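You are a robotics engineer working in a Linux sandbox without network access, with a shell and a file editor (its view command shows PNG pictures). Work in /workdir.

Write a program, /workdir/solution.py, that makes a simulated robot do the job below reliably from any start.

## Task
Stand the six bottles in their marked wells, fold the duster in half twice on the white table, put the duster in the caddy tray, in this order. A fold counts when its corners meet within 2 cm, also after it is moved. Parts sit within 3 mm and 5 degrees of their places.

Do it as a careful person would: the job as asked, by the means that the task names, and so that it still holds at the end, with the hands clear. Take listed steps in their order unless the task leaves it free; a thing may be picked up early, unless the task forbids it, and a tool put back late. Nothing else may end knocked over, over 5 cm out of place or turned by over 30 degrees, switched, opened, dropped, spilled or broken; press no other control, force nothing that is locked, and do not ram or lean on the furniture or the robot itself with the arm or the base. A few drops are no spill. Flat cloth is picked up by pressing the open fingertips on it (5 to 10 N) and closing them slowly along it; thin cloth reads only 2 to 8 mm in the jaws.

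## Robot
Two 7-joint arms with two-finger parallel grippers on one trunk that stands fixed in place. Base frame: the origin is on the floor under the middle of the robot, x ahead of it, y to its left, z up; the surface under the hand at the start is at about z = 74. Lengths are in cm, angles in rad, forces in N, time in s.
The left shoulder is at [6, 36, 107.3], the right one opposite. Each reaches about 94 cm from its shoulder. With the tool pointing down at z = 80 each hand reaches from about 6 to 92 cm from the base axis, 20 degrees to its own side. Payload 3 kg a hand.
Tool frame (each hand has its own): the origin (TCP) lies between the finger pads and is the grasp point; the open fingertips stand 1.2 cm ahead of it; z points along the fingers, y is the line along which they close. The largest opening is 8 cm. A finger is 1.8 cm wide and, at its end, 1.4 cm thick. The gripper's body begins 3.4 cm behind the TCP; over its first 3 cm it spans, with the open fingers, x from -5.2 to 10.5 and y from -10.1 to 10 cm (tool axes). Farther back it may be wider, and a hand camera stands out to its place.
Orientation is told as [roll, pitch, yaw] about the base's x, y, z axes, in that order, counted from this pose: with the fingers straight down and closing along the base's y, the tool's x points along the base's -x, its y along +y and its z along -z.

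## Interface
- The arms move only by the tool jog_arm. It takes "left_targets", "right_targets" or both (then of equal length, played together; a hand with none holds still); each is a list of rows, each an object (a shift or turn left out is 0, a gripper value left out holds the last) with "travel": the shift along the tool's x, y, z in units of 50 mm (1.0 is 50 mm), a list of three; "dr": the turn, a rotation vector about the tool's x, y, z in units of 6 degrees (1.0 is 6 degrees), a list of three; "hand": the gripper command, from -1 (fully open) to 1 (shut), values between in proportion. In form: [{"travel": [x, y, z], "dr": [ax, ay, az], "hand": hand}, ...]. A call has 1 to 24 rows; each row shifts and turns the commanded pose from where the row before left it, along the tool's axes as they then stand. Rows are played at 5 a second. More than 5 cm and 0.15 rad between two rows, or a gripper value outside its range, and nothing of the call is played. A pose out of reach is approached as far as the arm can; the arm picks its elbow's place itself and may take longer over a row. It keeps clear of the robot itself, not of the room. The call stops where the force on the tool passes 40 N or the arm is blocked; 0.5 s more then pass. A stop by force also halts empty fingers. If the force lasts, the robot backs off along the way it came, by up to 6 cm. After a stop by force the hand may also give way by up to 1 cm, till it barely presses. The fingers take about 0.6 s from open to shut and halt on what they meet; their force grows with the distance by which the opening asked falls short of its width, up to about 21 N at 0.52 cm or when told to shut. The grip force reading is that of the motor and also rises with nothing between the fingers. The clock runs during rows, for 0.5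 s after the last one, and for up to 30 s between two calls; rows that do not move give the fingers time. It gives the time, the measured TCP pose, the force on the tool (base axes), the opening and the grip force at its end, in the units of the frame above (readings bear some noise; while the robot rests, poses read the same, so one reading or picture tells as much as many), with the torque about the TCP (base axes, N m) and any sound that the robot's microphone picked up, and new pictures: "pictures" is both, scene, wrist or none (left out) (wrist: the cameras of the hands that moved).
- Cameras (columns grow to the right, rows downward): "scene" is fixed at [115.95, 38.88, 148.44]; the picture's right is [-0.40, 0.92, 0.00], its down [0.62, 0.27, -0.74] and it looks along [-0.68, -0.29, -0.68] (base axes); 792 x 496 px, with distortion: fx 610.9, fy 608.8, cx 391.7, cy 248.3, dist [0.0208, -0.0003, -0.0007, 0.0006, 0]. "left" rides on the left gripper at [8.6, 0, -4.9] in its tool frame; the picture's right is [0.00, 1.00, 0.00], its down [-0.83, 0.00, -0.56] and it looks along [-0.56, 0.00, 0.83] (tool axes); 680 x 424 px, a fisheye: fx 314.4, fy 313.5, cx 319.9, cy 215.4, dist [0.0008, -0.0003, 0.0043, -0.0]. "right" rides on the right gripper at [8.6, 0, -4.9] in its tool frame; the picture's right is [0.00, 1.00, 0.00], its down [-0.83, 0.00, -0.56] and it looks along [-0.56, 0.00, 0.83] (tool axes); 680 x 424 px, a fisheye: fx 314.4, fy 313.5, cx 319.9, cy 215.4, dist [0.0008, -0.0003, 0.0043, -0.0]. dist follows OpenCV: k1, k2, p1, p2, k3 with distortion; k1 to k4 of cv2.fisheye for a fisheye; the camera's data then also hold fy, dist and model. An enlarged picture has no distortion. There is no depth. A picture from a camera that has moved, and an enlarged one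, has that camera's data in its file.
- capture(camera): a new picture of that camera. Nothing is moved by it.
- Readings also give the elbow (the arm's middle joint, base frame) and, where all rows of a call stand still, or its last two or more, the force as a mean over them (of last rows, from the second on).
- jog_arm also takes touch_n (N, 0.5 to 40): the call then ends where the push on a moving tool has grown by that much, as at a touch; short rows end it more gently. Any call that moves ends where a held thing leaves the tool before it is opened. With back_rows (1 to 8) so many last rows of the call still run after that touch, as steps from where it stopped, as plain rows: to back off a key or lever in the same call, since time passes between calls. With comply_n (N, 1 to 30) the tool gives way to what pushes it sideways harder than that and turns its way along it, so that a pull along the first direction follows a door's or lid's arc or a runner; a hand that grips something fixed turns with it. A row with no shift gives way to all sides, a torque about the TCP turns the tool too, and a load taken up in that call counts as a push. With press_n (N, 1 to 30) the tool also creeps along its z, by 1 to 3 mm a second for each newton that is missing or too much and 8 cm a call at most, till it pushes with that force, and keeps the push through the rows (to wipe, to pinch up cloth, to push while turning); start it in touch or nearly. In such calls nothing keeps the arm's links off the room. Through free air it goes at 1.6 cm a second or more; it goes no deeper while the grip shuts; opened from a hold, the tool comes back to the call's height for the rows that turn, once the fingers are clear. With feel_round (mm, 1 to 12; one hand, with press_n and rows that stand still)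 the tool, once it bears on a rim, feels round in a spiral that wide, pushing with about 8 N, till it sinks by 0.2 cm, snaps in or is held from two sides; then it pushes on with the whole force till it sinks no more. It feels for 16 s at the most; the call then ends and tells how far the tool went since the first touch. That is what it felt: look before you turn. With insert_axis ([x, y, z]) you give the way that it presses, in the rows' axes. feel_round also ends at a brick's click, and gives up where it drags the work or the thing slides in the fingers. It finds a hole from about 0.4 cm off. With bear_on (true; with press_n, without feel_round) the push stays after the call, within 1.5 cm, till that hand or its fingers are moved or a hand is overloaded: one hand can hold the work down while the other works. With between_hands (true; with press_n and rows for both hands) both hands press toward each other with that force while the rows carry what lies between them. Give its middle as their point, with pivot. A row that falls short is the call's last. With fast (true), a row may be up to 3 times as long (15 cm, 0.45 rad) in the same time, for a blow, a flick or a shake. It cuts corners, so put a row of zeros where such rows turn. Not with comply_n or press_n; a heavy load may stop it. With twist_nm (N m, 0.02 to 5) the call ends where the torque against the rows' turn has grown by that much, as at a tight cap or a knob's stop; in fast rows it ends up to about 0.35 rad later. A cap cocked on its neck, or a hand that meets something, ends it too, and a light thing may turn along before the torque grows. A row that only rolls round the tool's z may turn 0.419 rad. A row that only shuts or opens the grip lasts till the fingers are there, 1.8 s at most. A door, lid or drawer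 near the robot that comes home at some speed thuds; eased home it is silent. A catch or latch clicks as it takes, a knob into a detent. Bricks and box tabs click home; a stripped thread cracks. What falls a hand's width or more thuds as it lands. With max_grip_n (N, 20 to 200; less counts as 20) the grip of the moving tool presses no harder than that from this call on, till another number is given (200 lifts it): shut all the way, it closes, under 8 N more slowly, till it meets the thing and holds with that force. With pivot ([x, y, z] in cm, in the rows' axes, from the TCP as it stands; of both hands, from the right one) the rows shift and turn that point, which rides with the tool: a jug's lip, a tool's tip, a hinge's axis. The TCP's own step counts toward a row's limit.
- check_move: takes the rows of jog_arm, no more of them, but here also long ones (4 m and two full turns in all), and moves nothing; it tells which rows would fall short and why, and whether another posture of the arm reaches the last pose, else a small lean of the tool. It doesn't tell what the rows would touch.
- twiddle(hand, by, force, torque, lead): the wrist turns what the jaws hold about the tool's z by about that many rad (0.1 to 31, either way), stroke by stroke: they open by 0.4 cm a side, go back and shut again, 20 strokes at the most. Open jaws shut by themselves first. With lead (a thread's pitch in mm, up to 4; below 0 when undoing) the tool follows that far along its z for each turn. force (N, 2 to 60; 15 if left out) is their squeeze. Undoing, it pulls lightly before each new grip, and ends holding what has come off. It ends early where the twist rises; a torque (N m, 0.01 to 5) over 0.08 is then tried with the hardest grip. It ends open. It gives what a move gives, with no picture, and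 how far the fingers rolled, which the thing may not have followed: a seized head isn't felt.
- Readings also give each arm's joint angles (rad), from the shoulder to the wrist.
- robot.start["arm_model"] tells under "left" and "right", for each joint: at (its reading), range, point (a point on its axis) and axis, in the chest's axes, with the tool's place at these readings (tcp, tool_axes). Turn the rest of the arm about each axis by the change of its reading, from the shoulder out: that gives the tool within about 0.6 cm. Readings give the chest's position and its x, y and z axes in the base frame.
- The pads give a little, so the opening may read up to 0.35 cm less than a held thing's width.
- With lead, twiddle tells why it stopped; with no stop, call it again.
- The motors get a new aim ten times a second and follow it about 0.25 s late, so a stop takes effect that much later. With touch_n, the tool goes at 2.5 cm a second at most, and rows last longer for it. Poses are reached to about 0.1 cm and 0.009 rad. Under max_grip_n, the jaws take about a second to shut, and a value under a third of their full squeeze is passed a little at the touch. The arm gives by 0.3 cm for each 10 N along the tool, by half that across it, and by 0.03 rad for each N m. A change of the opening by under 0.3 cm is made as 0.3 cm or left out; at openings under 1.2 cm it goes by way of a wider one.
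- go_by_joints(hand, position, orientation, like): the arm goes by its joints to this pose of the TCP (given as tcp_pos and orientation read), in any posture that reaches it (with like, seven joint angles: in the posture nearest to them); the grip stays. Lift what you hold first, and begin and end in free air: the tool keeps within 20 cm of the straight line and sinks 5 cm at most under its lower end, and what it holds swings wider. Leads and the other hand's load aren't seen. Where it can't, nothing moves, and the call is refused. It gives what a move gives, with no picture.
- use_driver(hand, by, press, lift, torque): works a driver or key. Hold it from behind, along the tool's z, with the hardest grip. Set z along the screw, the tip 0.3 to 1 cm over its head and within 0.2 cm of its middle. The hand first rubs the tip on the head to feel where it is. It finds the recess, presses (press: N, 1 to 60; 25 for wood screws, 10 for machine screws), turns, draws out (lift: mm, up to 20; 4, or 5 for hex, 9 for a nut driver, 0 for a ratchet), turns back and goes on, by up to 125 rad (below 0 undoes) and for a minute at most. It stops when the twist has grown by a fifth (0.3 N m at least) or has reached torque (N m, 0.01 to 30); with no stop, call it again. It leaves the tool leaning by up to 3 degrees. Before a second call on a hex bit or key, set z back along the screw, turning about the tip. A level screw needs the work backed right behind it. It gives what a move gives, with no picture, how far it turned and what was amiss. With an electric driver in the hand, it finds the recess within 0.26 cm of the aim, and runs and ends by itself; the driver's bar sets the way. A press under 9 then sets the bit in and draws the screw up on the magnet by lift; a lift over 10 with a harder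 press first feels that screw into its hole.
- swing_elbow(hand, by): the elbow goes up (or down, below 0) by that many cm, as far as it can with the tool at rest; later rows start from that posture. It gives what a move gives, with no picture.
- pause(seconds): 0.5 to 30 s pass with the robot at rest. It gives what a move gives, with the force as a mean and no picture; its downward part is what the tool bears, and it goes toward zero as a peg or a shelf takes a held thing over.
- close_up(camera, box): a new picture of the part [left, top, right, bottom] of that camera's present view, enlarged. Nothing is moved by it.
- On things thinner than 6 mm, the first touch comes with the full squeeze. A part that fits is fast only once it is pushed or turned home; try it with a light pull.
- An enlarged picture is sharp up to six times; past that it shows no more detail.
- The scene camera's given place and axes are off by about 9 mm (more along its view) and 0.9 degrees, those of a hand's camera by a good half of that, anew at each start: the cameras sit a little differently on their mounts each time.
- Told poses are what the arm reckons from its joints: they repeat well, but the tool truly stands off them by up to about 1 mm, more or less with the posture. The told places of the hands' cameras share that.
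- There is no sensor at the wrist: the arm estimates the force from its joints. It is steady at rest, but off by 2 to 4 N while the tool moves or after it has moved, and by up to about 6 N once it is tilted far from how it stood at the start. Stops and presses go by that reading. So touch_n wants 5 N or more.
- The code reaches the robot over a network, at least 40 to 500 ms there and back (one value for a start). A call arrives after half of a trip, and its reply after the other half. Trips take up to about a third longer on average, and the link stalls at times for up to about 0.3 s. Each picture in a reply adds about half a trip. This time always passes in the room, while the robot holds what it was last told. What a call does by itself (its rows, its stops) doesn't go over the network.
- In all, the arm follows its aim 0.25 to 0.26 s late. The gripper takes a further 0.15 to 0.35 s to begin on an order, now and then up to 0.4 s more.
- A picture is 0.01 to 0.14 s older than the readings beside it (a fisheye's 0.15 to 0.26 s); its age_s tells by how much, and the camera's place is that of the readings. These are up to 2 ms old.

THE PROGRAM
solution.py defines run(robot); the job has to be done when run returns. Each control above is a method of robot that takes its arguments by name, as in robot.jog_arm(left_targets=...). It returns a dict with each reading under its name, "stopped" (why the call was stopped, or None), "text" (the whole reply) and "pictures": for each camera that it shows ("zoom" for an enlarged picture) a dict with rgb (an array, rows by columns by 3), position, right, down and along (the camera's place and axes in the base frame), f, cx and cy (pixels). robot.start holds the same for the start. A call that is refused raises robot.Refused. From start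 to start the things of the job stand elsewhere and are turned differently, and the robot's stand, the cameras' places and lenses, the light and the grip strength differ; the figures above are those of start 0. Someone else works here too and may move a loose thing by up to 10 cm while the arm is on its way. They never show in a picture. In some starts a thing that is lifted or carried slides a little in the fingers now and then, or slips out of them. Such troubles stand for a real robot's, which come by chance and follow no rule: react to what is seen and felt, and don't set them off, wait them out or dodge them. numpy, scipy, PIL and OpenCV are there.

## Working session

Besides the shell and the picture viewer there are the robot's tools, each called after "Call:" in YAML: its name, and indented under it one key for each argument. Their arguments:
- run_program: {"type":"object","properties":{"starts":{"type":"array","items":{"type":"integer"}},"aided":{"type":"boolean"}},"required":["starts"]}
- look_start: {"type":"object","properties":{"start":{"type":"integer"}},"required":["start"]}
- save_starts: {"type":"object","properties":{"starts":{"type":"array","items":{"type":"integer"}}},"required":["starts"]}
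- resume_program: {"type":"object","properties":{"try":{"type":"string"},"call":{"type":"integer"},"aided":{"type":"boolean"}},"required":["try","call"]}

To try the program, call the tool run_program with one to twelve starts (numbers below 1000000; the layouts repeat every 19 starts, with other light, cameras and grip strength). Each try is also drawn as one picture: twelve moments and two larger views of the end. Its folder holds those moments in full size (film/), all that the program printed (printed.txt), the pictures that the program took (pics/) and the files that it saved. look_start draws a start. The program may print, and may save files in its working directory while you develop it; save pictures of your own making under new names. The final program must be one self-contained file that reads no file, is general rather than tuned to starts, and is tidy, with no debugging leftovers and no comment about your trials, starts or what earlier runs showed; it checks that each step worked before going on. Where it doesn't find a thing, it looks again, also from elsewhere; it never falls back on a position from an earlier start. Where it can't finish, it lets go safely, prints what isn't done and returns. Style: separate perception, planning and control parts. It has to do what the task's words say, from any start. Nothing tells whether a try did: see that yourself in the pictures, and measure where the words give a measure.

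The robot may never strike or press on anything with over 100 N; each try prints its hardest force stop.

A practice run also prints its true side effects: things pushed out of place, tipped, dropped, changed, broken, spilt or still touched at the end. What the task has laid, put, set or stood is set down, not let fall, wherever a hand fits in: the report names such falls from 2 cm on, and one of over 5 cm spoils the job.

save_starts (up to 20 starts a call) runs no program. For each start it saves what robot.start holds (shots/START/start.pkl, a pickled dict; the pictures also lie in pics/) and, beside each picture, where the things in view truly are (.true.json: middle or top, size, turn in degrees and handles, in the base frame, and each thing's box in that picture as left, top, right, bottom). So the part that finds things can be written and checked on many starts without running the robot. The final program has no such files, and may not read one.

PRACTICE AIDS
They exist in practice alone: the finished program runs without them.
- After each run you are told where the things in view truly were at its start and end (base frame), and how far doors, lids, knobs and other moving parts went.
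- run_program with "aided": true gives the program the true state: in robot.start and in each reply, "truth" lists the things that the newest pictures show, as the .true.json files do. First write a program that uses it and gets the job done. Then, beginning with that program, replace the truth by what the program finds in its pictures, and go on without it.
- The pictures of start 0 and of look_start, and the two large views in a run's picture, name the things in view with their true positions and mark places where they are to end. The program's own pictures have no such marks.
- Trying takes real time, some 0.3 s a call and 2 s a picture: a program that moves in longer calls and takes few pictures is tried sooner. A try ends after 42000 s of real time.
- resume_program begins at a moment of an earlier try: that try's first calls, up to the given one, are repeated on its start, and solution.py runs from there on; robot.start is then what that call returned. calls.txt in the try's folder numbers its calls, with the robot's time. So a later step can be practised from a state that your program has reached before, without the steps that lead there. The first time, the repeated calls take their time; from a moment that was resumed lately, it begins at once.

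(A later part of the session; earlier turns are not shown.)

```bash
cd /workdir; sed -n 1,400p src/d_ctl.py
```

```text
# ======================================================================================
# Control
# ======================================================================================

class Setback(Exception):
    """A step did not work; the caller may look again and repeat it."""


class OutOfReach(Setback):
    """A hand did not get to its pose."""


def yaw_of(axes):
    """The hand's yaw, within the range through which the left wrist can turn."""
    upright = righting(-axes[:, 2]) @ axes
    return (heading(-upright[:, 0]) + 4.1) % (2 * math.pi) - 4.1


class Arms:
    """Moves the hands through poses and keeps the newest readings."""

    REST = {"left": Pose(np.array([50.0, 34.0, 106.0]), FINGERS_DOWN),
            "right": Pose(np.array([48.0, -38.0, 112.0]), FINGERS_DOWN)}

    def __init__(self, robot):
        self.robot, self.state = robot, robot.start

    def pose(self, hand="left"):
        axes = Rotation.from_euler("xyz", self.state[hand + "_orientation"]).as_matrix()
        return Pose(np.array(self.state[hand + "_tcp_pos"], float), axes @ FINGERS_DOWN)

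    def gap(self, hand="left"):
        return self.state[hand + "_finger_gap"]

    def miss(self, pose, hand):
        now = self.pose(hand)
        return max(length(now.place - pose.place), 10 * length(turn_between(now.axes, pose.axes)))

    def play(self, rows, **options):
        """Play rows for each hand; returns why that was stopped, or None."""
        for first in range(0, max(map(len, rows.values())), 24):
            targets = {hand + "_targets": own[first:first + 24] for hand, own in rows.items()}
            try:
                self.state = self.robot.jog_arm(**targets, **options)
            except self.robot.Refused as refusal:
                raise Setback(f"a move was refused: {refusal}") from refusal
            if self.state["stopped"]:
                break
        return self.state["stopped"]

    def rows(self, paths, step, opening=None):
        """Rows that take the hands through their poses together, by step cm at most."""
        rows, now = {hand: [] for hand in paths}, {hand: self.pose(hand) for hand in paths}
        grip = {} if opening is None else {"hand": 1 - opening / 4}
        for goals in zip(*paths.values()):
            legs = {hand: (goal.place - now[hand].place, turn_between(now[hand].axes, goal.axes))
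                    for hand, goal in zip(paths, goals)}
            count = max(int(max(length(shift) / step, length(by) / 0.14)) + 1
                        for shift, by in legs.values())
            for hand, (shift, by) in legs.items():
                travel = shift @ now[hand].axes / count / 5
                rows[hand] += [{"travel": (travel @ turn(by * i / count)).tolist(),
                                "dr": (np.degrees(by) / count / 6).tolist(), **grip}
                               for i in range(count)]
            now = dict(zip(paths, goals))
        return rows

    def follow(self, paths, step=4.5, opening=None, within=0.5):
        """Take hands through poses and make sure that they arrive."""
        for _ in range(3):
            stopped = self.play(self.rows(paths, step, opening))
            if stopped and "left the tool" not in stopped:
                raise Setback("a move was stopped: " + stopped)
            if all(self.miss(path[-1], hand) < within for hand, path in paths.items()):
                return
            if stopped:
                raise Setback("the hand lost what it held")
            paths = {hand: path[-1:] for hand, path in paths.items()}
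        raise OutOfReach("a pose was out of reach")

    def move(self, *path, hand="left", **options):
        self.follow({hand: path}, **options)

    def feel(self, pose, step, force=6):
        """Move gently; tells whether something was touched."""
        return bool(self.play(self.rows({"left": [pose]}, step), touch_n=force))

    def grip(self, opening, hands=("left",)):
        self.play({hand: [{"hand": 1 - opening / 4}] for hand in hands})

    def rise(self, z, hand="left"):
        pose = self.pose(hand)
        if pose.place[2] < z - 0.3:
            self.move(Pose(at_height(pose.place, z), pose.axes), hand=hand, within=3)

    def route(self, pose, z):
        """Poses that lead to a pose, no lower than z on the way and round the way that the wrist turns."""
        now = self.pose()
        path = [Pose(at_height(end.place, z), end.axes) for end in (now, pose) if end.place[2] < z - 0.1]
        first, last = yaw_of(now.axes), yaw_of(pose.axes)
        if abs(last - first) > 2.0:
            height = max(z, now.place[2], pose.place[2])
            index = int(now.place[2] < z - 0.1)
            path[index:index] = [Pose(at_height(now.place + share * (pose.place - now.place), height),
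                                      hand_axes(first + share * (last - first))) for share in (1 / 3, 2 / 3)]
        return [*path, pose]

    def travel(self, pose, z, **options):
        self.move(*self.route(pose, z), **options)

    def can_follow(self, path):
        rows = [{"travel": ((goal.place - now.place) @ now.axes / 5).tolist(),
                 "dr": (np.degrees(turn_between(now.axes, goal.axes)) / 6).tolist()}
                for now, goal in zip([self.pose(), *path], path)]
        try:
            return "fall short" not in self.robot.check_move(left_targets=rows)["text"]
        except self.robot.Refused:
            return False

    def twisted(self, hand="left"):
        """Whether the upper arm has rolled into a posture from which it reaches less."""
        return abs(self.state[hand + "_joint angles"][2]) > 1.0

    def rest(self, hand="left"):
        """Put a hand high up on its own side, with its elbow above."""
        goal = self.REST[hand]
        self.rise(goal.place[2] - 3, hand)
        with contextlib.suppress(OutOfReach):
            self.move(goal, hand=hand, within=3)
        if self.twisted(hand) or self.miss(goal, hand) > 3:
            with contextlib.suppress(self.robot.Refused):
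                self.state = self.robot.go_by_joints(
                    hand=hand, position=goal.place.tolist(), orientation=[0.0, 0.0, 0.0],
                    like=list(self.robot.start[hand + "_joint angles"]))

    def picture(self):
        self.play({"left": [{}] * 3}, pictures="wrist")
        return self.state["pictures"]["left"]


class Workplace:
    """What is known of the table and the things on it, and the looks that keep it fresh."""

    def __init__(self, arms):
        self.arms, self.reach = arms, Reach(arms.state, "left")
        self.mount, self.table = np.zeros(6), NOMINAL_TABLE
        self.caddy = self.edge = None
        self.loose, self.seated = {}, set()

    @property
    def over_bottles(self):
        return self.table + CADDY_FLOOR + TALLEST + FINGERTIP + 2

    def unseated(self):
        return [kind for kind in KINDS if kind not in self.seated]

    def missing(self):
        return [kind for kind in self.unseated() if kind not in self.loose]

    def planner(self, kind):
        others = [*self.loose.values(), *map(self.caddy.seated, self.seated)]
        return Planner(self.reach, self.caddy, self.edge, [other for other in others if other.kind != kind])

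    def look(self, pose=None):
        """A view from where the hand is, or from about this pose."""
        if pose is not None:
            try:
                self.arms.travel(pose, self.over_bottles + 5, within=3)
            except OutOfReach:
                self.arms.rest()
                with contextlib.suppress(OutOfReach):
                    self.arms.travel(pose, self.over_bottles + 5, within=3)
        return View(self.arms.picture(), self.mount)

    def locate_caddy(self):
        rim, empty = self.table + CADDY_HEIGHT, self.unseated()
        if len(empty) < 3:
            return self.check_wells()
        for x, y in ((45, 32), (42, 15), (45, 45), (60, 25)):
            view = self.look(viewpoint([x, y, rim + 38], -QUARTER, 0.45))
            caddy = find_caddy(view, rim, empty)
            if caddy is not None:
                self.caddy = caddy._replace(rim=rim)
                return view
        raise Setback("the caddy was not found")

    def calibrate(self):
        for height in (21, 23, 20):
            pictures = [self.locate_caddy().picture]
            wells = self.caddy.point(0, WELL_ROW) + height * UP
            for eye, yaw, pitch in (((14, 0, 0), -math.pi, 0.6), ((0, 1, 0), -QUARTER, 0.1),
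                                    ((0, 18, -4), -QUARTER, 1.0), ((-12, 0, 0), 0.0, 0.6)):
                pictures.append(self.look(viewpoint(wells + eye, yaw, pitch)).picture)
            result = calibrate(pictures, self.caddy)
            if result is not None:
                self.mount, self.caddy = result
                self.table = self.caddy.rim - CADDY_HEIGHT
                return
        raise Setback("the views of the wells do not agree")

    def survey(self):
        """Look along the table's left side for its edge and for the bottles that are not seated."""
        side = self.caddy.point(0, WELL_ROW)[1] + 24 if self.edge is None else self.edge + 10
        xs, ys, views = np.arange(18, 102, 0.2), np.arange(side - 55, side - 5, 0.2), []
        for yaw, eyes in ((-QUARTER, ((38, 0), (57, 0), (75, 0))), (0.0, ((25, -22), (55, -22), (28, -38)))):
            views += [self.look(viewpoint([x, side + y, self.table + 28], yaw)) for x, y in eyes]
            edges = [find_table_edge(view, self.table, side - 20) for view in views[:3]]
            edges = [edge for edge in edges if edge is not None]
            self.edge = float(np.median(edges)) if edges else self.edge
            found = {kind: find_standing(views, kind, self.table, xs, ys) for kind in self.unseated()}
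            self.loose = {kind: bottle for kind, bottle in found.items() if bottle is not None}
            if not self.missing():
                break
        if self.edge is None:
            raise Setback("the table's edge was not found")
        if self.missing():
            self.check_wells()
        for kind in self.missing():
            self.search(views, kind, np.arange(18, 102, 0.3), np.arange(self.edge - 45, self.edge + 2, 0.3))

    def search(self, views, kind, xs, ys):
        bottle = find_astray(views, kind, xs, ys, self.table + np.arange(1, 6, 0.35))
        if bottle is not None:
            self.loose[kind] = settled(views, bottle, self.caddy)

    def examine(self, kind):
        """Look closely, from three sides, for a bottle near where it was last seen."""
        x, y, _ = middle_of(self.loose.pop(kind))
        height, behind = 22, np.clip(x - 15, 30, 68)
        poses = [viewpoint([np.clip(x, 44, 67) + ahead, y + 8, self.table + height], -QUARTER, 0.4)
                 for ahead in (-9, 9)]
        poses.append(viewpoint([behind, y, self.table + height], 0.0, max(math.atan2(x - behind, height), 0.2)))
        span = np.arange(-13, 13, 0.3)
        self.search([self.look(pose) for pose in poses], kind, x + span, y + span)
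        if kind not in self.loose:
            raise Setback(f"the {kind.name} bottle is no longer where it was")

    def check_wells(self):
        """See where the caddy now is and which bottles stand in its wells."""
        kinds, confirmed = [kind for kind in KINDS if kind not in self.loose], set()
        for ahead in (0, -8, 8):
            eye = self.caddy.point(ahead, WELL_ROW + 18) + 19 * UP
            view = self.look(viewpoint(eye, self.caddy.yaw - QUARTER, 0.8))
            if len(self.seated) > 3:
                self.caddy = find_filled_caddy(view, self.caddy, self.seated) or self.caddy
            for kind in kinds:
                wanted = self.caddy.seated(kind)
                bottle, seen = fit_bottle(view, wanted, [AHEAD, LEFT])
                if seen > 0.55 and length(bottle.top - wanted.top) < 0.7:
                    confirmed.add(kind)
            if confirmed >= self.seated:
                break
        self.seated = confirmed


class BottleWork:
    """Stands the bottles in their wells, one after the other, with the left hand."""

    CARRYING_STEP = 2.5

    def __init__(self, arms, place):
        self.arms, self.place = arms, place
        self.bottle = self.hand = None  # the held bottle as last seen, and the hand's pose then

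    def approach(self, pose):
        """The way to a point just short of a pose, along the fingers."""
        hover = shifted(pose, -7.2 * pose.axes[:, 2])
        return self.arms.route(hover, self.place.over_bottles + 10 * length(pose.axes[:2, 2]))

    def reach_in(self, pose):
        self.arms.move(shifted(pose, -5 * pose.axes[:, 2]))
        if self.arms.feel(pose, 0.5, force=8) and self.arms.miss(pose, "left") > 0.5:
            raise Setback("the hand met something on its way to a bottle")

    def withdraw(self):
        pose = self.arms.pose()
        self.arms.move(shifted(pose, -7.2 * pose.axes[:, 2]), step=3, within=2)

    def sight(self, kind, grasp):
        """Look at a standing bottle and its neighbours from just above; the corrected grasp, or None."""
        place = self.place
        self.arms.move(*self.approach(grasp.pose), opening=grasp.opening)
        view, before = place.look(), place.loose[kind]
        xs, ys = (np.arange(-12, 12, 0.15) + middle for middle in before.top[:2])
        bottle = find_standing([view], kind, foot_of(before)[2], xs[70:90], ys[70:90])
        if bottle is None:
            place.examine(kind)
            return None
        place.loose[kind] = bottle
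        for other in set(place.loose) - {kind}:
            neighbour = find_standing([view], other, place.table, xs, ys)
            if neighbour is not None and other.hue is not None and not has_fallen(place.loose[other]):
                place.loose[other] = neighbour
        pose = shifted(grasp.pose, bottle.top - before.top)
        return pose if place.planner(kind).clearance(pose, grasp.opening) > 0.1 else None

    def holds(self, kind):
        """Whether the fingers are shut on the bottle's body or cap."""
        return 2 * cap_radius(kind) - 0.5 < self.arms.gap() < 2 * kind.radius + 0.1

    def take(self, kind, pose):
        """Grasp a bottle and note how it then sits in the fingers."""
        arms, place = self.arms, self.place
        self.reach_in(pose)
        arms.grip(0)
        if not self.holds(kind):
            raise Setback(f"the fingers missed the {kind.name} bottle")
        self.bottle, self.hand = place.loose.pop(kind), arms.pose()
        if has_fallen(self.bottle):
            self.bottle = gripped(self.bottle, self.hand)
            return
        bottle, seen = fit_bottle(place.look(), self.bottle, [AHEAD, LEFT],
                                  [0.05 * AHEAD, 0.05 * LEFT], (10, 5, 2, 2))
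        if seen > 0.5:
            self.bottle = bottle

    def holding(self, goal, yaw, above=0.0):
        return shifted(placing(self.bottle, self.hand, goal, yaw), above * UP)

    def carry(self, goal, yaw):
        """Carry the bottle to above a goal, high enough to clear the others if it slides."""
        pose = self.holding(goal, yaw, self.place.over_bottles - surface_points(goal)[:, 2].min())
        self.arms.travel(pose, pose.place[2], step=self.CARRYING_STEP)

    def inspect(self):
        """See how the bottle now sits in the fingers; returns the view."""
        view, hand, kind = self.place.look(), self.arms.pose(), self.bottle.kind
        bottle = find_held(view, carried(self.bottle, self.hand, hand), hand)
        if bottle is None or not self.holds(kind):
            raise Setback(f"the {kind.name} bottle is not properly in the fingers")
        self.bottle, self.hand = bottle, hand
        return view

    def let_go(self):
        self.arms.grip(opening_for(self.bottle.kind))
        self.bottle = None
        self.withdraw()

    def set_aside(self):
        """Stand or lay the held bottle on a free spot, where it is easily taken anew."""
        arms, place, kind = self.arms, self.place, self.bottle.kind
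        _, goal, yaw = place.planner(kind).setting_aside(self.bottle, self.hand)
        self.carry(goal, yaw)
        arms.move(self.holding(goal, yaw, 3.5), step=self.CARRYING_STEP)
        if not has_fallen(self.bottle):
            with contextlib.suppress(Setback):
                self.inspect()
        if not arms.feel(self.holding(goal, yaw, 0.6), 0.5):
            arms.feel(self.holding(goal, yaw, -1.5), 0.15)
        self.let_go()
        place.loose[kind] = goal
        arms.rest()

    def lower_into_well(self, rim, search):
        """Lower the bottle till it stands in the well, trying a little aside if it meets the rim."""
        arms, depth = self.arms, CADDY_HEIGHT - CADDY_FLOOR
        for aside in (0 * UP, AHEAD, -AHEAD, LEFT, -LEFT):
            aim = shifted(rim, search * aside)
            arms.move(shifted(aim, 1.0 * UP), step=2)
            touched = any(arms.feel(shifted(aim, height * UP), 0.2) for height in (0.6, 0.3, -depth - 0.7))
            sunk = aim.place[2] - arms.pose().place[2]
            if touched and sunk > depth - 0.8:
                return self.holds(self.bottle.kind)
            if abs(sunk) > 0.4:
                break
        return False

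    def insert(self):
        """Carry the held bottle to its well and stand it there."""
        place, kind = self.place, self.bottle.kind
        for attempt in range(4):
            caddy = place.caddy
            self.carry(standing(kind, caddy.well(kind) + 5.5 * direction(caddy.yaw)), caddy.yaw)
            well = fit_well(self.inspect(), kind, caddy.well(kind))
            if well is None:
                place.locate_caddy()
                continue
            place.caddy = caddy = Caddy(*(caddy.point(0, 0) + well - caddy.well(kind))[:2], caddy.yaw, caddy.rim)
            if place.planner(kind).clearance(self.holding(caddy.seated(kind), caddy.yaw), opening_for(kind)) < 0.05:
                raise Setback(f"the {kind.name} bottle has shifted too much in the fingers")
            self.carry(standing(kind, well), caddy.yaw)
            if self.lower_into_well(self.holding(standing(kind, well), caddy.yaw), 0.12 + 0.05 * attempt):
                place.seated.add(kind)
                return self.let_go()
        raise Setback(f"the {kind.name} bottle does not go into its well")

    def move_standing(self):
        """Seat the standing bottle that is best taken next, or bring it nearer; False if there is none."""
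        options = []
        for kind, bottle in self.place.loose.items():
            if not has_fallen(bottle):
                grasp, seats_it = self.place.planner(kind).standing_grasp(bottle)
                options.append((grasp.cost + 1.5 * kind.height + 0.01 * bottle.top[0], kind, grasp, seats_it))
        cost, kind, grasp, seats_it = min(options, key=lambda option: option[0], default=[math.inf] * 4)
        if cost == math.inf:
            return False
        pose = self.sight(kind, grasp)
        if pose is not None:
            self.take(kind, pose)
            self.insert() if seats_it else self.set_aside()
```

```bash
cd /workdir; sed -n 400,700p src/d_ctl.py; cat src/z_debug.py; cat src/x4.py; cat src/ed.py; cat src/build.sh; cat src/t14.py; cat src/t0.py
```

```text
            self.insert() if seats_it else self.set_aside()
        return True

    def rescue_grasp(self, kind):
        """A grasp by which a fallen bottle can be taken and set aside, or None."""
        bottle, planner = self.place.loose[kind], self.place.planner(kind)
        for grasp in planner.fallen_grasps(bottle)[:12] if has_fallen(bottle) else []:
            if (planner.setting_aside(gripped(bottle, grasp.pose), grasp.pose)[0] < 7
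                    and self.arms.can_follow([*self.approach(grasp.pose), grasp.pose])):
                return grasp
        return None

    def pick_up(self, kind):
        """Stand a fallen bottle up, or lay it where that can be done; False if it can't be taken."""
        if self.rescue_grasp(kind) is None:
            return False
        self.place.examine(kind)
        grasp = self.rescue_grasp(kind)
        if grasp is not None:
            self.arms.move(*self.approach(grasp.pose), opening=grasp.opening)
            self.take(kind, grasp.pose)
            self.set_aside()
        return True

    def nudge(self, kind):
        """Push a fallen bottle a little toward where it can be taken; False if that can't be done."""
        arms, place = self.arms, self.place
        place.examine(kind)
        if not has_fallen(place.loose[kind]) or self.rescue_grasp(kind) is not None:
            return True
        for begin, end in place.planner(kind).pushes(place.loose[kind])[:12]:
            if arms.can_follow([*self.approach(begin), begin, end]):
                arms.move(*self.approach(begin), opening=0)
                self.reach_in(begin)
                arms.feel(end, 0.4, force=10)
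                self.withdraw()
                place.loose[kind] = place.loose[kind]._replace(top=place.loose[kind].top + (end.place - begin.place) / 2)
                return True
        return False

    def recover(self):
        """Set down what is still held and take the hand away."""
        if self.bottle is not None and self.holds(self.bottle.kind):
            self.set_aside()
        self.bottle = None
        self.arms.grip(max(self.arms.gap(), 4))
        self.arms.rest()

    def attempt(self):
        arms, place = self.arms, self.place
        place.survey()
        for _ in range(5 * len(KINDS)):
            if arms.twisted():
                arms.rest()
            fallen = [kind for kind, bottle in place.loose.items() if has_fallen(bottle)]
            if not (any(map(self.pick_up, fallen)) or self.move_standing() or any(map(self.nudge, fallen))):
                break
        place.check_wells()
        for kind in place.unseated():
            raise Setback(f"the {kind.name} bottle " + ("can't be grasped" if kind in place.loose else "was not found"))


class DusterWork:
    """Folds the duster twice and lays it in the tray, going by how it is seen to lie."""

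    def __init__(self, arms, place):
        self.arms, self.place = arms, place
        self.folds = 0

    def find(self, near, height, z=0.2):
        """Look down on the duster, from elsewhere too if need be."""
        place = self.place
        for aside in ((0, 0), (0, 0), (-10, 8), (10, 8), (-25, 0)):
            eye = at_height(near[:2] + np.array(aside), place.table + height) - 0.35 * height * AHEAD
            cloth = find_duster(place.look(viewpoint(eye, 0.0, 0.45)), place.table + z)
            if cloth is not None:
                near, aimed = cloth.middle(), near[:2] + np.array(aside)
                if cloth.whole and length(near[:2] - aimed) < 8:
                    return cloth
        raise Setback("the duster was not found")

    def holds(self, hand):
        return 0.08 < self.arms.gap(hand) < 2

    def check_hold(self, hands=("left",)):
        if not all(map(self.holds, hands)):
            raise Setback("the duster is not in the fingers")

    def both(self, *path, **options):
        self.arms.follow({hand: [poses[hand] for poses in path] for hand in SIDES}, **options)

    def pinch(self):
        """Press the open fingertips on the cloth and close them slowly along it."""
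        arms = self.arms
        for _ in range(4):
            arms.play({hand: [{}] * 4 for hand in SIDES}, press_n=PINCH_FORCE)
            if min(arms.state[hand + "_force"][2] for hand in SIDES) > PINCH_FORCE - 3:
                break
        for _ in range(4):
            count = max(2, round(1.5 * max(map(arms.gap, SIDES))))
            gaps = {hand: np.r_[np.linspace(arms.gap(hand), 0, count + 1)[1:], 0, 0] for hand in SIDES}
            rows = {hand: [{"hand": 1 - gap / 4} for gap in gaps[hand]] for hand in SIDES}
            if not arms.play(rows, press_n=PINCH_FORCE):
                break
        self.check_hold(SIDES)

    def fold_first(self, cloth):
        """Pinch the middle line with both hands, lift it and lay the duster down doubled."""
        arms, table = self.arms, self.place.table
        far_left, near_left, near_right, far_right = cloth.corners()
        middle = cloth.middle()
        yaw = heading(far_left + near_left - near_right - far_right) - QUARTER
        for hand, pose in pinch_poses(middle, yaw, table + 33).items():
            arms.move(pose, hand=hand, opening=PINCH_OPENING)
        self.both(pinch_poses(middle, yaw, table + 10))
        again = find_duster(self.place.look(), table + 0.2)
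        if again is None or length(again.corners()[:2] - [far_left, near_left]).max() > 1.5:
            raise Setback("the duster is no longer where it was")
        self.both(pinch_poses(middle, yaw, table + 2))
        self.pinch()
        path = first_fold_path(self.place.edge, table)
        self.both(pinch_poses(middle, yaw, table + 17), path[0], step=2)
        self.check_hold(SIDES)
        self.both(*path[1:], step=1.5)
        self.check_hold(SIDES)
        arms.grip(PINCH_OPENING, SIDES)
        self.both({hand: shifted(pose, 14 * UP) for hand, pose in path[-1].items()}, step=2.5)
        arms.rest("right")

    def clamp(self, cloth):
        """Close the fingers, one above and one below, on what overhangs the table's edge."""
        arms, table, edge = self.arms, self.place.table, self.place.edge
        end = cloth.end("left")
        if end is None or not 0.3 < end[1] - edge < 5:
            raise Setback("the duster does not overhang the table's edge as it should")
        x, y = end[0], max(end[1] - 2.2, edge + CLAMP_ROOM)
        arms.travel(fingertips_at(x, edge + 8, table + 14, 0.8), table + 14, opening=7)
        arms.move(fingertips_at(x, edge + 6, table + 0.1, 1.3))
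        arms.move(fingertips_at(x, y, table + 0.1, 1.3), step=1.5)
        arms.grip(0)
        self.check_hold()
        return x, y

    def let_go(self, away):
        """Open the fingers while drawing them off the cloth's end."""
        pose = self.arms.pose()
        travel = (pose.axes.T @ (1.5 * away + 0.5 * UP) / 4 / 5).tolist()
        self.arms.play({"left": [{"travel": travel, "hand": 1 - gap / 4} for gap in (1.5, 3, 4.5, 6)]})
        self.arms.move(shifted(pose, 3 * away + 6 * UP), shifted(pose, 3 * away + 13 * UP), step=3, within=2)

    def lower_end(self, expected):
        """The middle of the strip's end that lies on the table while the other end is held."""
        self.check_hold()
        cloth = find_duster(self.place.look(), self.place.table + 0.2)
        end = None if cloth is None else cloth.end("right")
        return expected if end is None or length(end - expected) > 3 else end

    def fold_second(self, cloth):
        """Clamp the strip's left end, draw it out and lay it over onto the right end."""
        arms, table, edge = self.arms, self.place.table, self.place.edge
        lower = cloth.end("right")
        if lower is None:
            raise Setback("the strip's right end was not seen")
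        x, y = self.clamp(cloth)
        in_fingers = DUSTER_SIDE - (y - lower[1])
        wanted, drawn = edge + OVERHANG + 0.45 - DUSTER_SIDE / 2, edge + 7.3
        arms.move(fingertips_at(x, y + 1.3, table + 3, 1.1), fingertips_at(x, edge + 4, table + 9, 0.4),
                  fingertips_at(x, drawn, table + 13), step=2)
        lower = self.lower_end(np.array([lower[0], drawn + in_fingers - 22.5]))
        for _ in range(2):
            short = wanted - lower[1]
            if short < 0.25:
                break
            drawn += short
            arms.move(fingertips_at(x, drawn, table + 13), step=1)
            lower = self.lower_end(lower + [0, short])
        over, y = lower[0], lower[1] + in_fingers + 1.0
        arms.move(fingertips_at(x, edge + 1, table + 13.3), fingertips_at(over, edge - 3.5, table + 10),
                  fingertips_at(over, y + 1.5, table + 5.5), fingertips_at(over, y, table + 2.5), step=1.7)
        self.check_hold()
        self.let_go(-LEFT)

    def put_in_tray(self, cloth):
        """Clamp the second crease, which overhangs, and trail the duster into the tray."""
        arms, place = self.arms, self.place
        table, edge = place.table, place.edge
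        x, _ = self.clamp(cloth)
        path = tray_path(place.caddy, table)
        arms.move(fingertips_at(x, edge + 0.5, table + 4, 1.1), fingertips_at(x, edge, table + 11, 0.4),
                  fingertips_at(x, edge - 2, table + 17), step=2.5)
        self.check_hold()
        arms.move(path[0], step=2.5)
        self.check_hold()
        arms.move(*path[1:], step=1.7, within=1)
        self.check_hold()
        self.let_go(-direction(place.caddy.yaw))

    def recover(self):
        """Lay down what is still held and take the hands away."""
        arms, place = self.arms, self.place
        poses = {hand: arms.pose(hand) for hand in SIDES if self.holds(hand)}
        lifted = {hand: pose for hand, pose in poses.items() if pose.place[2] > place.table + 5}
        if lifted:
            middle = np.mean([pose.place for pose in lifted.values()], 0)
            arms.follow({hand: [shifted(pose, [x, place.edge - 22, place.table + height] - middle)
                                for x, height in ((74, 22), (66, 5))]
                         for hand, pose in lifted.items()}, step=2, within=2)
        arms.grip(5, SIDES)
        arms.rest("right")
        arms.rest("left")

    def attempt(self):
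        place = self.place
        cloth = self.find([70, place.edge - 28], 36)
        if cloth.is_rectangle(1, 1, 2.5):
            self.folds = 0
            self.fold_first(cloth)
            cloth = self.find([64, place.edge - 11], 32)
        if cloth.is_rectangle(0.5, 1, 2.5):
            self.folds = 1
            self.fold_second(cloth)
            cloth = self.find([64, place.edge - 4], 26)
        if not cloth.is_rectangle(0.5, 0.5, 2.0):
            raise Setback("the duster lies neither flat nor neatly folded")
        self.folds = 2
        if not self.in_tray(cloth):
            place.check_wells()
            self.put_in_tray(cloth)
            cloth = self.find(place.caddy.point(0, TRAY_MIDDLE), 26, CADDY_FLOOR + 0.4)
        if not (self.in_tray(cloth) and cloth.is_rectangle(0.5, 0.5, 2.0)):
            raise Setback("the duster does not lie folded in the tray")

    def in_tray(self, cloth):
        return self.place.caddy.in_tray(cloth.corners()).all()


def persist(work):
    """Attempt a piece of work till it succeeds, making things safe after each setback."""
    reasons = []
    while True:
        try:
            return work.attempt()
        except Setback as setback:
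            print("Setback:", setback)
            reasons.append(str(setback))
            work.recover()
            if len(reasons) >= 12 or reasons.count(str(setback)) >= 4:
                raise


def run(robot):
    arms = Arms(robot)
    place = Workplace(arms)
    duster = DusterWork(arms, place)
    try:
        arms.rest("right")
        place.calibrate()
        persist(BottleWork(arms, place))
        persist(duster)
        arms.rest("left")
        print("Done: the bottles stand in their wells and the folded duster lies in the tray.")
    except Setback as setback:
        undone = [f"standing the {kind.name} bottle in its well" for kind in place.unseated()]
        undone += ["the first fold", "the second fold"][duster.folds:] + ["putting the duster in the tray"]
        print(f"Giving up, as {setback}. Not done: {', '.join(undone)}.")


# ---- development hooks
np.set_printoptions(precision=2, suppress=True, linewidth=160)
NAMES=dict(zip(KINDS,['wood oil bottle','door cleaner bottle','navy paint bottle','grey paint bottle','cherry stain bottle','wood glue bottle']))
import builtins
def print(*a):
    if str(a[0]).startswith(('Done','Giving','Setback')): builtins.print(*a)
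    with open('log.txt','a') as f: builtins.print(*a,file=f)
G={'truth':{},'n':0,'arms':None}
def _truth(reply):
    t=reply.get('truth') or []
    if isinstance(t,dict): t=t['things']
    return {x['name']:x for x in t}
def _wrap(owner,name,after):
    f=getattr(owner,name) if not isinstance(owner,dict) else owner[name]
    def g(*a,**k):
        r=f(*a,**k); after(r,*a,**k); return r
    if isinstance(owner,dict): owner[name]=g
    else: setattr(owner,name,g)
def _t(): return f"[{G['arms'].state['time_s']:.0f}]"
_wrap(Arms,'__init__',lambda r,s,robot:G.update(arms=s))
_wrap(Arms,'picture',lambda r,s:G['truth'].update(_truth(s.state)))
_wrap(Arms,'play',lambda r,s,rows,**k:r and 'as much as was asked' not in r and print(_t(),'  stop',r[:90],s.pose().place,s.state['left_force'],s.gap()))
def _err(b):
    t=G['truth'].get(NAMES[b.kind])
    return '' if t is None else f"err {(b.top+foot_of(b))/2-t['centre']} tilt {t.get('tilt')}"
_wrap(Workplace,'calibrate',lambda r,s:print(_t(),'mount',s.mount[:3],s.mount[3:]*100,np.array(s.caddy),G['truth'].get('care caddy',{}).get('centre')))
def _survey(r,s):
    print(_t(),'survey edge',s.edge,s.arms.state['left_joint angles'])
    for b in s.loose.values(): print('   ',b.kind.name,middle_of(b),b.axis,_err(b))
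_wrap(Workplace,'survey',_survey)
_wrap(BottleWork,'sight',lambda r,s,k,g:print(_t(),'sight',k.name,r and (r.place,'yaw',round(yaw_of(r.axes),2),'z',r.axes[:,2]),_err(s.place.loose[k])))
_wrap(Workplace,'examine',lambda r,s,k:print(_t(),'examined',k.name,middle_of(s.loose[k]),s.loose[k].axis,_err(s.loose[k])))
_wrap(BottleWork,'rescue_grasp',lambda r,s,k:print(_t(),'rescue',k.name,r and (round(r.cost,1),r.pose.place,round(yaw_of(r.pose.axes),2),r.pose.axes[:,2],round(r.opening,1))))
_wrap(BottleWork,'nudge',lambda r,s,k:print(_t(),'nudged',r,s.arms.pose().place,s.arms.pose().axes[:,2],round(yaw_of(s.arms.pose().axes),2)))
_wrap(Arms,'can_follow',lambda r,s,p:r or print(_t(),'  cannot follow',p[-1].place,round(yaw_of(p[-1].axes),2),p[-1].axes[:,2]))
_wrap(BottleWork,'take',lambda r,s,k,g:print(_t(),'took',k.name,(s.bottle.top-s.hand.place)@s.hand.axes,(foot_of(s.bottle)-s.hand.place)@s.hand.axes,s.arms.gap(),_err(s.bottle)))
_wrap(Arms,'rest',lambda r,s,h='left':print(_t(),'rest',h,s.pose(h).place,s.state[h+'_joint angles']))
_wrap(Workplace,'check_wells',lambda r,s:print(_t(),'wells',len(s.seated),np.array(s.caddy)))
_wrap(BottleWork,'set_aside',lambda r,s:print(_t(),'set aside',middle_of(list(s.place.loose.values())[-1]),list(s.place.loose.values())[-1].axis))
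_wrap(BottleWork,'lower_into_well',lambda r,s,rim,search:print(_t(),'lowered',r,s.arms.pose().place-rim.place))
_si=Setback.__init__
def _sb(s,*a):
    Exception.__init__(s,*a); print(_t(),'SETBACK',a,[(G['arms'].pose(h).place,G['arms'].state[h+'_joint angles'],G['arms'].gap(h)) for h in SIDES])
Setback.__init__=_sb
def _held(r,view,e,hand):
    if r is not None: print(_t(),'held dtop',(r.top-e.top)@hand.axes,'dfoot',(foot_of(r)-foot_of(e))@hand.axes,_err(r),G['arms'].gap())
_wrap(globals(),'find_held',_held)
_wrap(Arms,'feel',lambda r,s,p,*a,**k:r and (s.pose().place-p.place)[2]>1.3 and print(_t(),'  HIT',s.pose().place-p.place))
def _true_cloth():
    d=G['truth'].get('duster')
    if not d: return ''
    c=np.array(d['own_corners']); k=lambda i,j: round(float(length(c[i]-c[j])),1)
    return f"\n      true {c.tolist()} top {d['top_z']} AB {k(0,1)} CD {k(2,3)} AD {k(0,3)} BC {k(1,2)} AC {k(0,2)} BD {k(1,3)}"
_wrap(DusterWork,'find',lambda r,s,*a:print(_t(),'cloth',r.corners()[:,:2].round(1).tolist(),r.sides(),r.end('left'),r.end('right'),'area',round(cv2.contourArea(r.points[:,:2].astype(np.float32))),_true_cloth()))
_wrap(DusterWork,'lower_end',lambda r,s,e:print(_t(),'lower end',r,e,s.arms.pose().place,s.arms.gap(),_true_cloth()))
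def _fd(r,view,z,**k):
    if view.place[2]<90 and r is not None and G['arms'].gap()>3: print(_t(),'low look',r.corners()[:,:2].round(1).tolist())
_wrap(globals(),'find_duster',_fd)
_wrap(DusterWork,'pinch',lambda r,s:print(_t(),'pinched',[(s.arms.pose(h).place,s.arms.gap(h)) for h in SIDES]))
_wrap(DusterWork,'clamp',lambda r,s,*a:print(_t(),'clamped',s.arms.pose().place,s.arms.gap(),s.arms.state['left_force']))
_run=run
def run(robot):
    import traceback
    try: _run(robot)
    except Exception:
        print(traceback.format_exc()); builtins.print(traceback.format_exc()[-300:])
def _run(robot):
    rng=np.random.default_rng(int(robot.start['pictures']['scene']['f']*1000))
    arms=Arms(robot); place=Workplace(arms); arms.rest('right'); place.calibrate()
    work=BottleWork(arms,place); insert=work.insert; drops=[]
    def dropping():
        kind=work.bottle.kind
        if len(drops)>=2 or kind in drops or rng.random()>0.25+0.15*len(place.seated): return insert()
        drops.append(kind)
        foot=foot_of(work.bottle); share=rng.choice([0,0,0.3,0.6,0.9]); spot=foot+share*(place.caddy.well(kind)+5.5*AHEAD-foot)
        spot[1]=min(spot[1],place.edge-7)
        yaw=closing_yaw(work.hand); work.carry(standing(kind,spot),yaw)
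        axis=turn(0.5*direction(np.array(rng.uniform(0,6.28))))@UP
        z=rng.uniform(4.5,7) if place.caddy.well(KINDS[0])[0]+9<spot[0] or spot[1]>place.caddy.y+21 else 10.5
        goal=Bottle(kind,at_height(spot,place.table+z)+kind.height*axis,axis)
        arms.move(work.holding(goal,yaw),within=3); arms.grip(6)
        print(_t(),'DROP',kind.name,spot,axis,z)
        raise Setback('dropped %d'%len(drops))
    work.insert=dropping
    try: persist(work); print('Done')
    except Setback as s: print('Giving up',s)
def sub(f,a,b,n=1):
    s=open('/workdir/src/'+f).read(); assert s.count(a)>=1,(f,a); open('/workdir/src/'+f,'w').write(s.replace(a,b,n))
def between(f,a,b,new):
    s=open('/workdir/src/'+f).read(); i=s.index(a); j=s.index(b,i) if b else len(s); open('/workdir/src/'+f,'w').write(s[:i]+new+s[j:])
A,B,C,D,Z='a_head.py','b_see.py','c_plan.py','d_ctl.py','z_debug.py'
cd /workdir/src; cat a_head.py b_see.py c_plan.py d_ctl.py "$@" > ../solution.py; python -m py_compile ../solution.py
from t9 import *
run='039_start24'; m=mount_of(run); k=KINDS[2]; b=standing(k,np.array([42.25,33.36,74.05]))
for n in ('027','029','032','035','049','051','054','057'):
    v=View(load(f'../runs/{run}/pics/{n}_left.png'),m); c=bottle_colours(v,k)
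    tops=b.top+grid(np.arange(-.4,.41,.1),np.arange(-.4,.41,.1),0).reshape(-1,3)
    front=unit(at_height(v.place-b.top,0)); out=np.array([math.cos(a)*front+math.sin(a)*np.cross(UP,front) for a in (-.6,-.2,.2,.6)])[None]
    p=b.top-5.45*UP+k.radius*out; s=b.top-1.9*UP+1.42*out
    print(n,'L',bottle_likeness(v,c,k,tops,UP).max().round(2),bottle_likeness(v,c,k,tops,UP,False).max().round(2),'seen',round(fit_bottle(v,b,[AHEAD,LEFT])[1],2),'body hue',v.read(v.hue,p).round(),'sat',v.read(v.saturation,p),'pale',v.read(v.pale,p),'label',v.read(v.pale,p+1.05*UP),'sh sat',v.read(v.saturation,s))
from p0 import *
import json,glob,sys,pickle
def load(path):
    d=json.load(open(path[:-4]+'.json')); d['rgb']=cv2.imread(path)[...,::-1].copy(); return d
if __name__=='__main__':
  for run,y0,sel in (('030_start7',-5,slice(1,9)),('030_start11',-10,slice(1,9)),('005_start0',0,slice(1,None))):
    pics=[load(f) for f in sorted(glob.glob(f'../runs/{run}/pics/*left.png'))[sel]]
    mount=np.zeros(6); W=np.array([[39.5+k.well_offset,y0+3.3+WELL_ROW,77] for k in KINDS])
    for it in range(3):
        obs=[]; rad=[[] for k in KINDS]
        for i,p in enumerate(pics):
            v=View(p,mount)
            for j,k in enumerate(KINDS):
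                x,g=fit_well(v,k,W[j],(14,8,4,2,2) if it==0 else (4,2,2),0.1)
                if g>0.75: obs.append((i,j,v.project(at_height(x,W[j][2])))); rad[j].append(x[2])
        views=lambda m:[View({**p,'rgb':np.full((2,2,3),200)},m) for p in pics]
        def res(x):
            vs=views(x[:6]); out=[]
            for i,j,uv in obs: out+=list((vs[i].on_plane(uv,x[6])[:2]-x[7+2*j:9+2*j])/0.03)
            return np.r_[out,x[:3]/0.4,x[3:6]/0.007,(x[6]-77)/1]
        r=least_squares(res,np.r_[mount,77,W[:,:2].ravel()],loss='soft_l1'); mount=r.x[:6]; W=at_height(r.x[7:].reshape(6,2),r.x[6])
        C=np.linalg.inv(r.jac.T@r.jac)
        print(run,len(obs),np.round(mount,4),'z',round(r.x[6],3),'rms',round(np.std(r.fun[:-7])*.03,3),np.round(np.sqrt(np.diag(C))[:9],3))
    print(np.round(W[:,0]-39.5,3),np.round(W[:,1]-y0-3.3,3),[round(np.median(a),3) for a in rad])
    np.save(f'../tmp/mount_{run}.npy',mount)
```

```bash
cd /workdir/src; sh build.sh z_debug.py; cat t9.py; cat t12.py; python t14.py; sed -n 1,200p ../runs/039_start24/log.txt | cut -c1-220
```

```text
import sys,glob,re; sys.path.insert(0,'/workdir'); import solution as S; from solution import *
from t0 import load
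from builtins import print
def mount_of(run):
    m=re.search(r'mount \[(.*?)\] \[(.*?)\]',open(f'../runs/{run}/log.txt').read()); a,b=(np.array(g.split(),float) for g in m.groups()); return np.r_[a,b/100]
def hand_of(p):
    A=np.array([p[k] for k in ('right','down','along')]).T; A=Rotation.from_matrix(A).as_matrix()
    c,s=math.cos(CAMERA_PITCH),math.sin(CAMERA_PITCH)
    T=np.array([[0,1,0],[-c,0,-s],[-s,0,c]]).T; ax=A@T.T
    return Pose(np.array(p['position'])-ax@CAMERA_PLACE,ax)
rings=S.bottle_rings
def full(view,bottle):
    P,D,B=rings(view,bottle); kind,top,axis=bottle
    front=view.place-top; front=front-(front@axis)*axis; a=math.acos(kind.radius/length(front)); front=unit(front); side=np.cross(axis,front)
    ang=np.linspace(-1.15,1.15,21)[:,None]; out=np.cos(ang)*front+np.sin(ang)*side
    P=[P,foot_of(bottle)+kind.radius*out]; D=[D,np.cross(axis,out)]; B=[B,-axis+0*out]
    d=np.linspace(LABEL_FOOT+0.3,kind.height-0.2,12)[:,None]
    for s in (1,-1):
        o=math.cos(a)*front+s*math.sin(a)*side+0*d
        P.append(top-d*axis+kind.radius*o); D.append(axis+0*d); B.append(o)
    return np.vstack(P),np.vstack(D),np.vstack(B)
if __name__=='__main__':
  tiles=[]
  for run in sys.argv[1:]:
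    m=mount_of(run)
    for f in sorted(glob.glob(f'../runs/{run}/pics/*left.png'))[9:]:
        p=load(f); h=hand_of(p)
        if h.axes[2,2]>-0.99 or not(h.place[2]<82 or 90<h.place[2]<93): continue
        v=View(p,m); best=None
        for k in KINDS:
            S.bottle_rings=rings
            e=Bottle(k,h.place+1.8*UP,UP); across,closing,along=h.axes.T
            if bottle_likeness(v,bottle_colours(v,k),k,e.top+grid(np.arange(-.4,.41,.1),np.arange(-.4,.41,.1),0).reshape(-1,3),UP).max()<0.3: continue
            b,s=fit_bottle(v,e,[across,closing],[0.2*closing,0.05*across],(10,6,4,2,2))
            if s>0.6 and (best is None or s>best[2]): best=(k,b,s,e)
        if best is None: continue
        k,b,s,e=best; out=f'{f[-12:-9]} {k.name[:5]:5} z{h.place[2]:.0f} '
        for model,sh in ((rings,[across,closing]),(full,[across,closing]),(full,[across,closing,along])):
            S.bottle_rings=model; b,s=fit_bottle(v,e,sh,[0.2*closing,0.05*across],(10,6,4,2,2))
            out+=f' | {s:.2f} top{(b.top-e.top)[:2]} foot{foot_of(b)-foot_of(e)}'
        print(out)
from t9 import *
import time
for run,k,truth,y0,sel in (('037_start2034',2,(34.7,25.0),0,None),('037_start9513',1,(90.3,13.8),0,None),('037_start19003',5,(49.1,23.2),5,None)):
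    m=mount_of(run); fs=sorted(glob.glob(f'../runs/{run}/pics/*left.png'))[-5:]
    views=[View(load(f),m) for f in fs]; print(run,[v.place.round() for v in views])
    t=time.time(); b=find_astray(views,KINDS[k],np.arange(18,102,.3),np.arange(y0-20,y0+29,.3),np.arange(75,80.1,.35))
    print(time.time()-t,b and (middle_of(b),b.axis),truth)
    c=Caddy(39.5,y0+3.3,0,77)
    if b: b=settled(views,b,c); print(middle_of(b),b.axis)
    for kk in KINDS:
        b=find_astray(views,kk,np.arange(18,102,.3),np.arange(y0-20,y0+29,.3),np.arange(75,80.1,.35)); print('  ',kk.name,b and (middle_of(b),b.axis))
    print(find_filled_caddy(views[0],c._replace(x=44,y=c.y-4),KINDS))
027 L 0.27 0.27 seen 0.94 body hue [[227. 230. 231. 230.]] sat [[0.16 0.19 0.16 0.09]] pale [[0.55 0.5  0.53 0.62]] label [[0.98 0.98 1.01 0.9 ]] sh sat [[0.42 0.43 0.54 0.49]]
029 L 0.81 0.81 seen 0.97 body hue [[227. 227. 228. 228.]] sat [[0.26 0.34 0.31 0.22]] pale [[0.45 0.4  0.4  0.47]] label [[1.07 1.15 1.07 1.05]] sh sat [[0.55 0.34 0.49 0.51]]
032 L 0.85 0.85 seen 1.0 body hue [[229. 227. 226. 228.]] sat [[0.22 0.3  0.35 0.3 ]] pale [[0.39 0.3  0.32 0.42]] label [[0.85 0.86 0.97 1.12]] sh sat [[0.5  0.5  0.55 0.36]]
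035 L 0.74 0.74 seen 0.98 body hue [[229. 227. 229. 229.]] sat [[0.26 0.32 0.28 0.18]] pale [[0.38 0.32 0.33 0.41]] label [[0.96 0.91 0.84 0.8 ]] sh sat [[0.37 0.5  0.52 0.42]]
049 L 0.21 0.21 seen 0.92 body hue [[229. 229. 231. 233.]] sat [[0.15 0.19 0.14 0.09]] pale [[0.56 0.51 0.53 0.61]] label [[0.99 0.99 0.97 0.9 ]] sh sat [[0.41 0.45 0.6  0.5 ]]
051 L 0.81 0.82 seen 0.95 body hue [[227. 228. 227. 227.]] sat [[0.28 0.34 0.3  0.21]] pale [[0.43 0.38 0.39 0.48]] label [[1.06 1.14 1.05 1.02]] sh sat [[0.56 0.35 0.52 0.51]]
054 L 0.86 0.86 seen 1.0 body hue [[229. 227. 226. 227.]] sat [[0.22 0.3  0.36 0.31]] pale [[0.38 0.31 0.32 0.42]] label [[0.84 0.85 0.98 1.13]] sh sat [[0.5  0.48 0.56 0.35]]
057 L 0.66 0.66 seen 0.98 body hue [[228. 227. 228. 227.]] sat [[0.24 0.28 0.26 0.17]] pale [[0.41 0.36 0.38 0.47]] label [[0.94 0.91 0.87 0.84]] sh sat [[0.38 0.5  0.5  0.43]]
[4] rest right [ 48.03 -38.06 111.87] [0.239, -0.438, -0.257, 2.381, -0.112, 1.187, 0.047]
[24] mount [-0.39 -0.17  0.  ] [-0.73 -0.02 -0.97] [39.59 13.26 -0.   77.06] [39.5, 13.3, 75.5]
[38] survey edge 38.01404552898883 [0.19, 0.543, -0.286, 1.583, 0.175, 1.037, -1.712]
    oil [63.45 29.08 78.36] [0. 0. 1.] err [ 0.15 -0.12  0.06] tilt 0
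    cleaner [70.81 32.88 78.36] [0. 0. 1.] err [ 0.21 -0.02  0.06] tilt 0
    navy paint [42.25 33.35 77.86] [0. 0. 1.] err [ 0.05 -0.05  0.06] tilt 0
    grey paint [89.04 34.28 77.86] [0. 0. 1.] err [ 0.34 -0.02  0.06] tilt 0
    stain [33.64 34.82 78.11] [0. 0. 1.] err [ 0.04 -0.08  0.11] tilt 0
    glue [49.04 30.4  78.36] [0. 0. 1.] err [0.14 0.   0.06] tilt 0
[56] examined navy paint [42.26 33.37 77.86] [0. 0. 1.] err [ 0.06 -0.03  0.06] tilt 0
[56] sight navy paint None err [ 0.06 -0.03  0.06] tilt 0
[75] examined navy paint [42.26 33.38 77.86] [0. 0. 1.] err [ 0.06 -0.02  0.06] tilt 0
[75] sight navy paint None err [ 0.06 -0.02  0.06] tilt 0
[95] SETBACK ('the navy paint bottle is no longer where it was',) [(array([38.14, 33.27, 90.48]), [0.691, -0.4, -0.702, 2.885, -0.389, 0.7, 0.363], 4.3), (array([ 48.03, -37.99, 111.94]), [0.236, -0.436, -0.251, 2.379, -
Setback: the navy paint bottle is no longer where it was
[102] rest left [ 50.08  33.94 106.01] [0.768, -0.391, -0.677, 2.417, -0.281, 1.058, 0.269]
[112] survey edge 38.01404552898897 [2.361, -0.787, -2.168, 1.543, -0.684, 1.185, -1.248]
    oil [63.48 29.11 78.36] [0. 0. 1.] err [ 0.18 -0.09  0.06] tilt 0
    cleaner [70.83 32.9  78.36] [0. 0. 1.] err [ 0.23 -0.    0.06] tilt 0
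    navy paint [42.28 33.37 77.86] [0. 0. 1.] err [ 0.08 -0.03  0.06] tilt 0
    grey paint [89.07 34.29 77.86] [0. 0. 1.] err [ 0.37 -0.01  0.06] tilt 0
    stain [33.64 34.83 78.11] [0. 0. 1.] err [ 0.04 -0.07  0.11] tilt 0
    glue [49.01 30.37 78.36] [0. 0. 1.] err [ 0.11 -0.03  0.06] tilt 0
[123] rest left [ 50.02  34.03 105.98] [-0.009, -0.307, 0.051, 2.433, 0.019, 1.016, 0.028]
[138] examined navy paint [42.26 33.35 77.86] [0. 0. 1.] err [ 0.06 -0.05  0.06] tilt 0
[138] sight navy paint None err [ 0.06 -0.05  0.06] tilt 0
[157] examined navy paint [42.26 33.35 77.86] [0. 0. 1.] err [ 0.06 -0.05  0.06] tilt 0
[157] sight navy paint None err [ 0.06 -0.05  0.06] tilt 0
[177] examined navy paint [42.27 33.35 77.86] [0. 0. 1.] err [ 0.07 -0.05  0.06] tilt 0
[177] sight navy paint None err [ 0.07 -0.05  0.06] tilt 0
[197] examined navy paint [42.27 33.37 77.86] [0. 0. 1.] err [ 0.07 -0.03  0.06] tilt 0
[197] sight navy paint None err [ 0.07 -0.03  0.06] tilt 0
[216] examined navy paint [42.26 33.37 77.86] [0. 0. 1.] err [ 0.06 -0.03  0.06] tilt 0
[216] sight navy paint None err [ 0.06 -0.03  0.06] tilt 0
[236] examined navy paint [42.27 33.35 77.86] [0. 0. 1.] err [ 0.07 -0.05  0.06] tilt 0
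[236] sight navy paint None err [ 0.07 -0.05  0.06] tilt 0
[255] examined navy paint [42.27 33.36 77.86] [0. 0. 1.] err [ 0.07 -0.04  0.06] tilt 0
[255] sight navy paint None err [ 0.07 -0.04  0.06] tilt 0
[275] examined navy paint [42.25 33.35 77.86] [0. 0. 1.] err [ 0.05 -0.05  0.06] tilt 0
[275] sight navy paint None err [ 0.05 -0.05  0.06] tilt 0
[294] examined navy paint [42.26 33.36 77.86] [0. 0. 1.] err [ 0.06 -0.04  0.06] tilt 0
[294] sight navy paint None err [ 0.06 -0.04  0.06] tilt 0
[313] examined navy paint [42.26 33.35 77.86] [0. 0. 1.] err [ 0.06 -0.05  0.06] tilt 0
[313] sight navy paint None err [ 0.06 -0.05  0.06] tilt 0
[334] SETBACK ('the navy paint bottle is no longer where it was',) [(array([38.17, 33.36, 90.47]), [0.838, -0.457, -0.876, 2.875, -0.524, 0.735, 0.452], 4.3), (array([ 48.06, -38.04, 111.96]), [0.229, -0.435, -0.246, 2.3
Setback: the navy paint bottle is no longer where it was
[340] rest left [ 50.04  34.   105.99] [0.942, -0.457, -0.836, 2.412, -0.375, 1.086, 0.342]
[350] survey edge 38.014045528989115 [2.281, -0.895, -2.014, 1.527, -0.834, 1.26, -1.183]
    oil [63.39 29.11 78.36] [0. 0. 1.] err [ 0.09 -0.09  0.06] tilt 0
    cleaner [70.8  32.89 78.36] [0. 0. 1.] err [ 0.2  -0.01  0.06] tilt 0
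    navy paint [42.25 33.36 77.86] [0. 0. 1.] err [ 0.05 -0.04  0.06] tilt 0
    grey paint [89.04 34.28 77.86] [0. 0. 1.] err [ 0.34 -0.02  0.06] tilt 0
    stain [33.66 34.84 78.11] [0. 0. 1.] err [ 0.06 -0.06  0.11] tilt 0
    glue [49.02 30.42 78.36] [0. 0. 1.] err [0.12 0.02 0.06] tilt 0
[355] rest left [ 50.01  34.11 106.04] [1.028, -0.52, -0.909, 2.417, -0.456, 1.103, 0.405]
[371] SETBACK ('the navy paint bottle is no longer where it was',) [(array([38.19, 33.46, 90.48]), [0.946, -0.527, -1.012, 2.866, -0.639, 0.778, 0.529], 4.3), (array([ 48.06, -38.  , 111.95]), [0.227, -0.435, -0.244, 2.3
Setback: the navy paint bottle is no longer where it was
[377] rest left [ 50.08  34.01 106.02] [1.051, -0.515, -0.927, 2.405, -0.45, 1.115, 0.405]
[387] survey edge 38.01404552898926 [2.251, -0.965, -1.934, 1.513, -0.922, 1.318, -1.155]
    oil [63.39 29.11 78.36] [0. 0. 1.] err [ 0.09 -0.09  0.06] tilt 0
    cleaner [70.81 32.89 78.36] [0. 0. 1.] err [ 0.21 -0.01  0.06] tilt 0
    navy paint [42.25 33.37 77.86] [0. 0. 1.] err [ 0.05 -0.03  0.06] tilt 0
    grey paint [89.05 34.28 77.86] [0. 0. 1.] err [ 0.35 -0.02  0.06] tilt 0
    stain [33.64 34.84 78.11] [0. 0. 1.] err [ 0.04 -0.06  0.11] tilt 0
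    glue [49.05 30.4  78.36] [0. 0. 1.] err [ 0.15 -0.    0.06] tilt 0
[392] rest left [ 50.02  33.97 106.  ] [1.138, -0.59, -0.993, 2.405, -0.536, 1.145, 0.478]
[408] SETBACK ('the navy paint bottle is no longer where it was',) [(array([38.18, 33.41, 90.49]), [1.009, -0.574, -1.08, 2.859, -0.719, 0.815, 0.586], 4.3), (array([ 48.04, -38.02, 111.95]), [0.227, -0.435, -0.244, 2.37
Setback: the navy paint bottle is no longer where it was
[414] rest left [ 50.12  33.91 105.95] [1.136, -0.565, -0.995, 2.395, -0.511, 1.148, 0.45]
Giving up the navy paint bottle is no longer where it was
```

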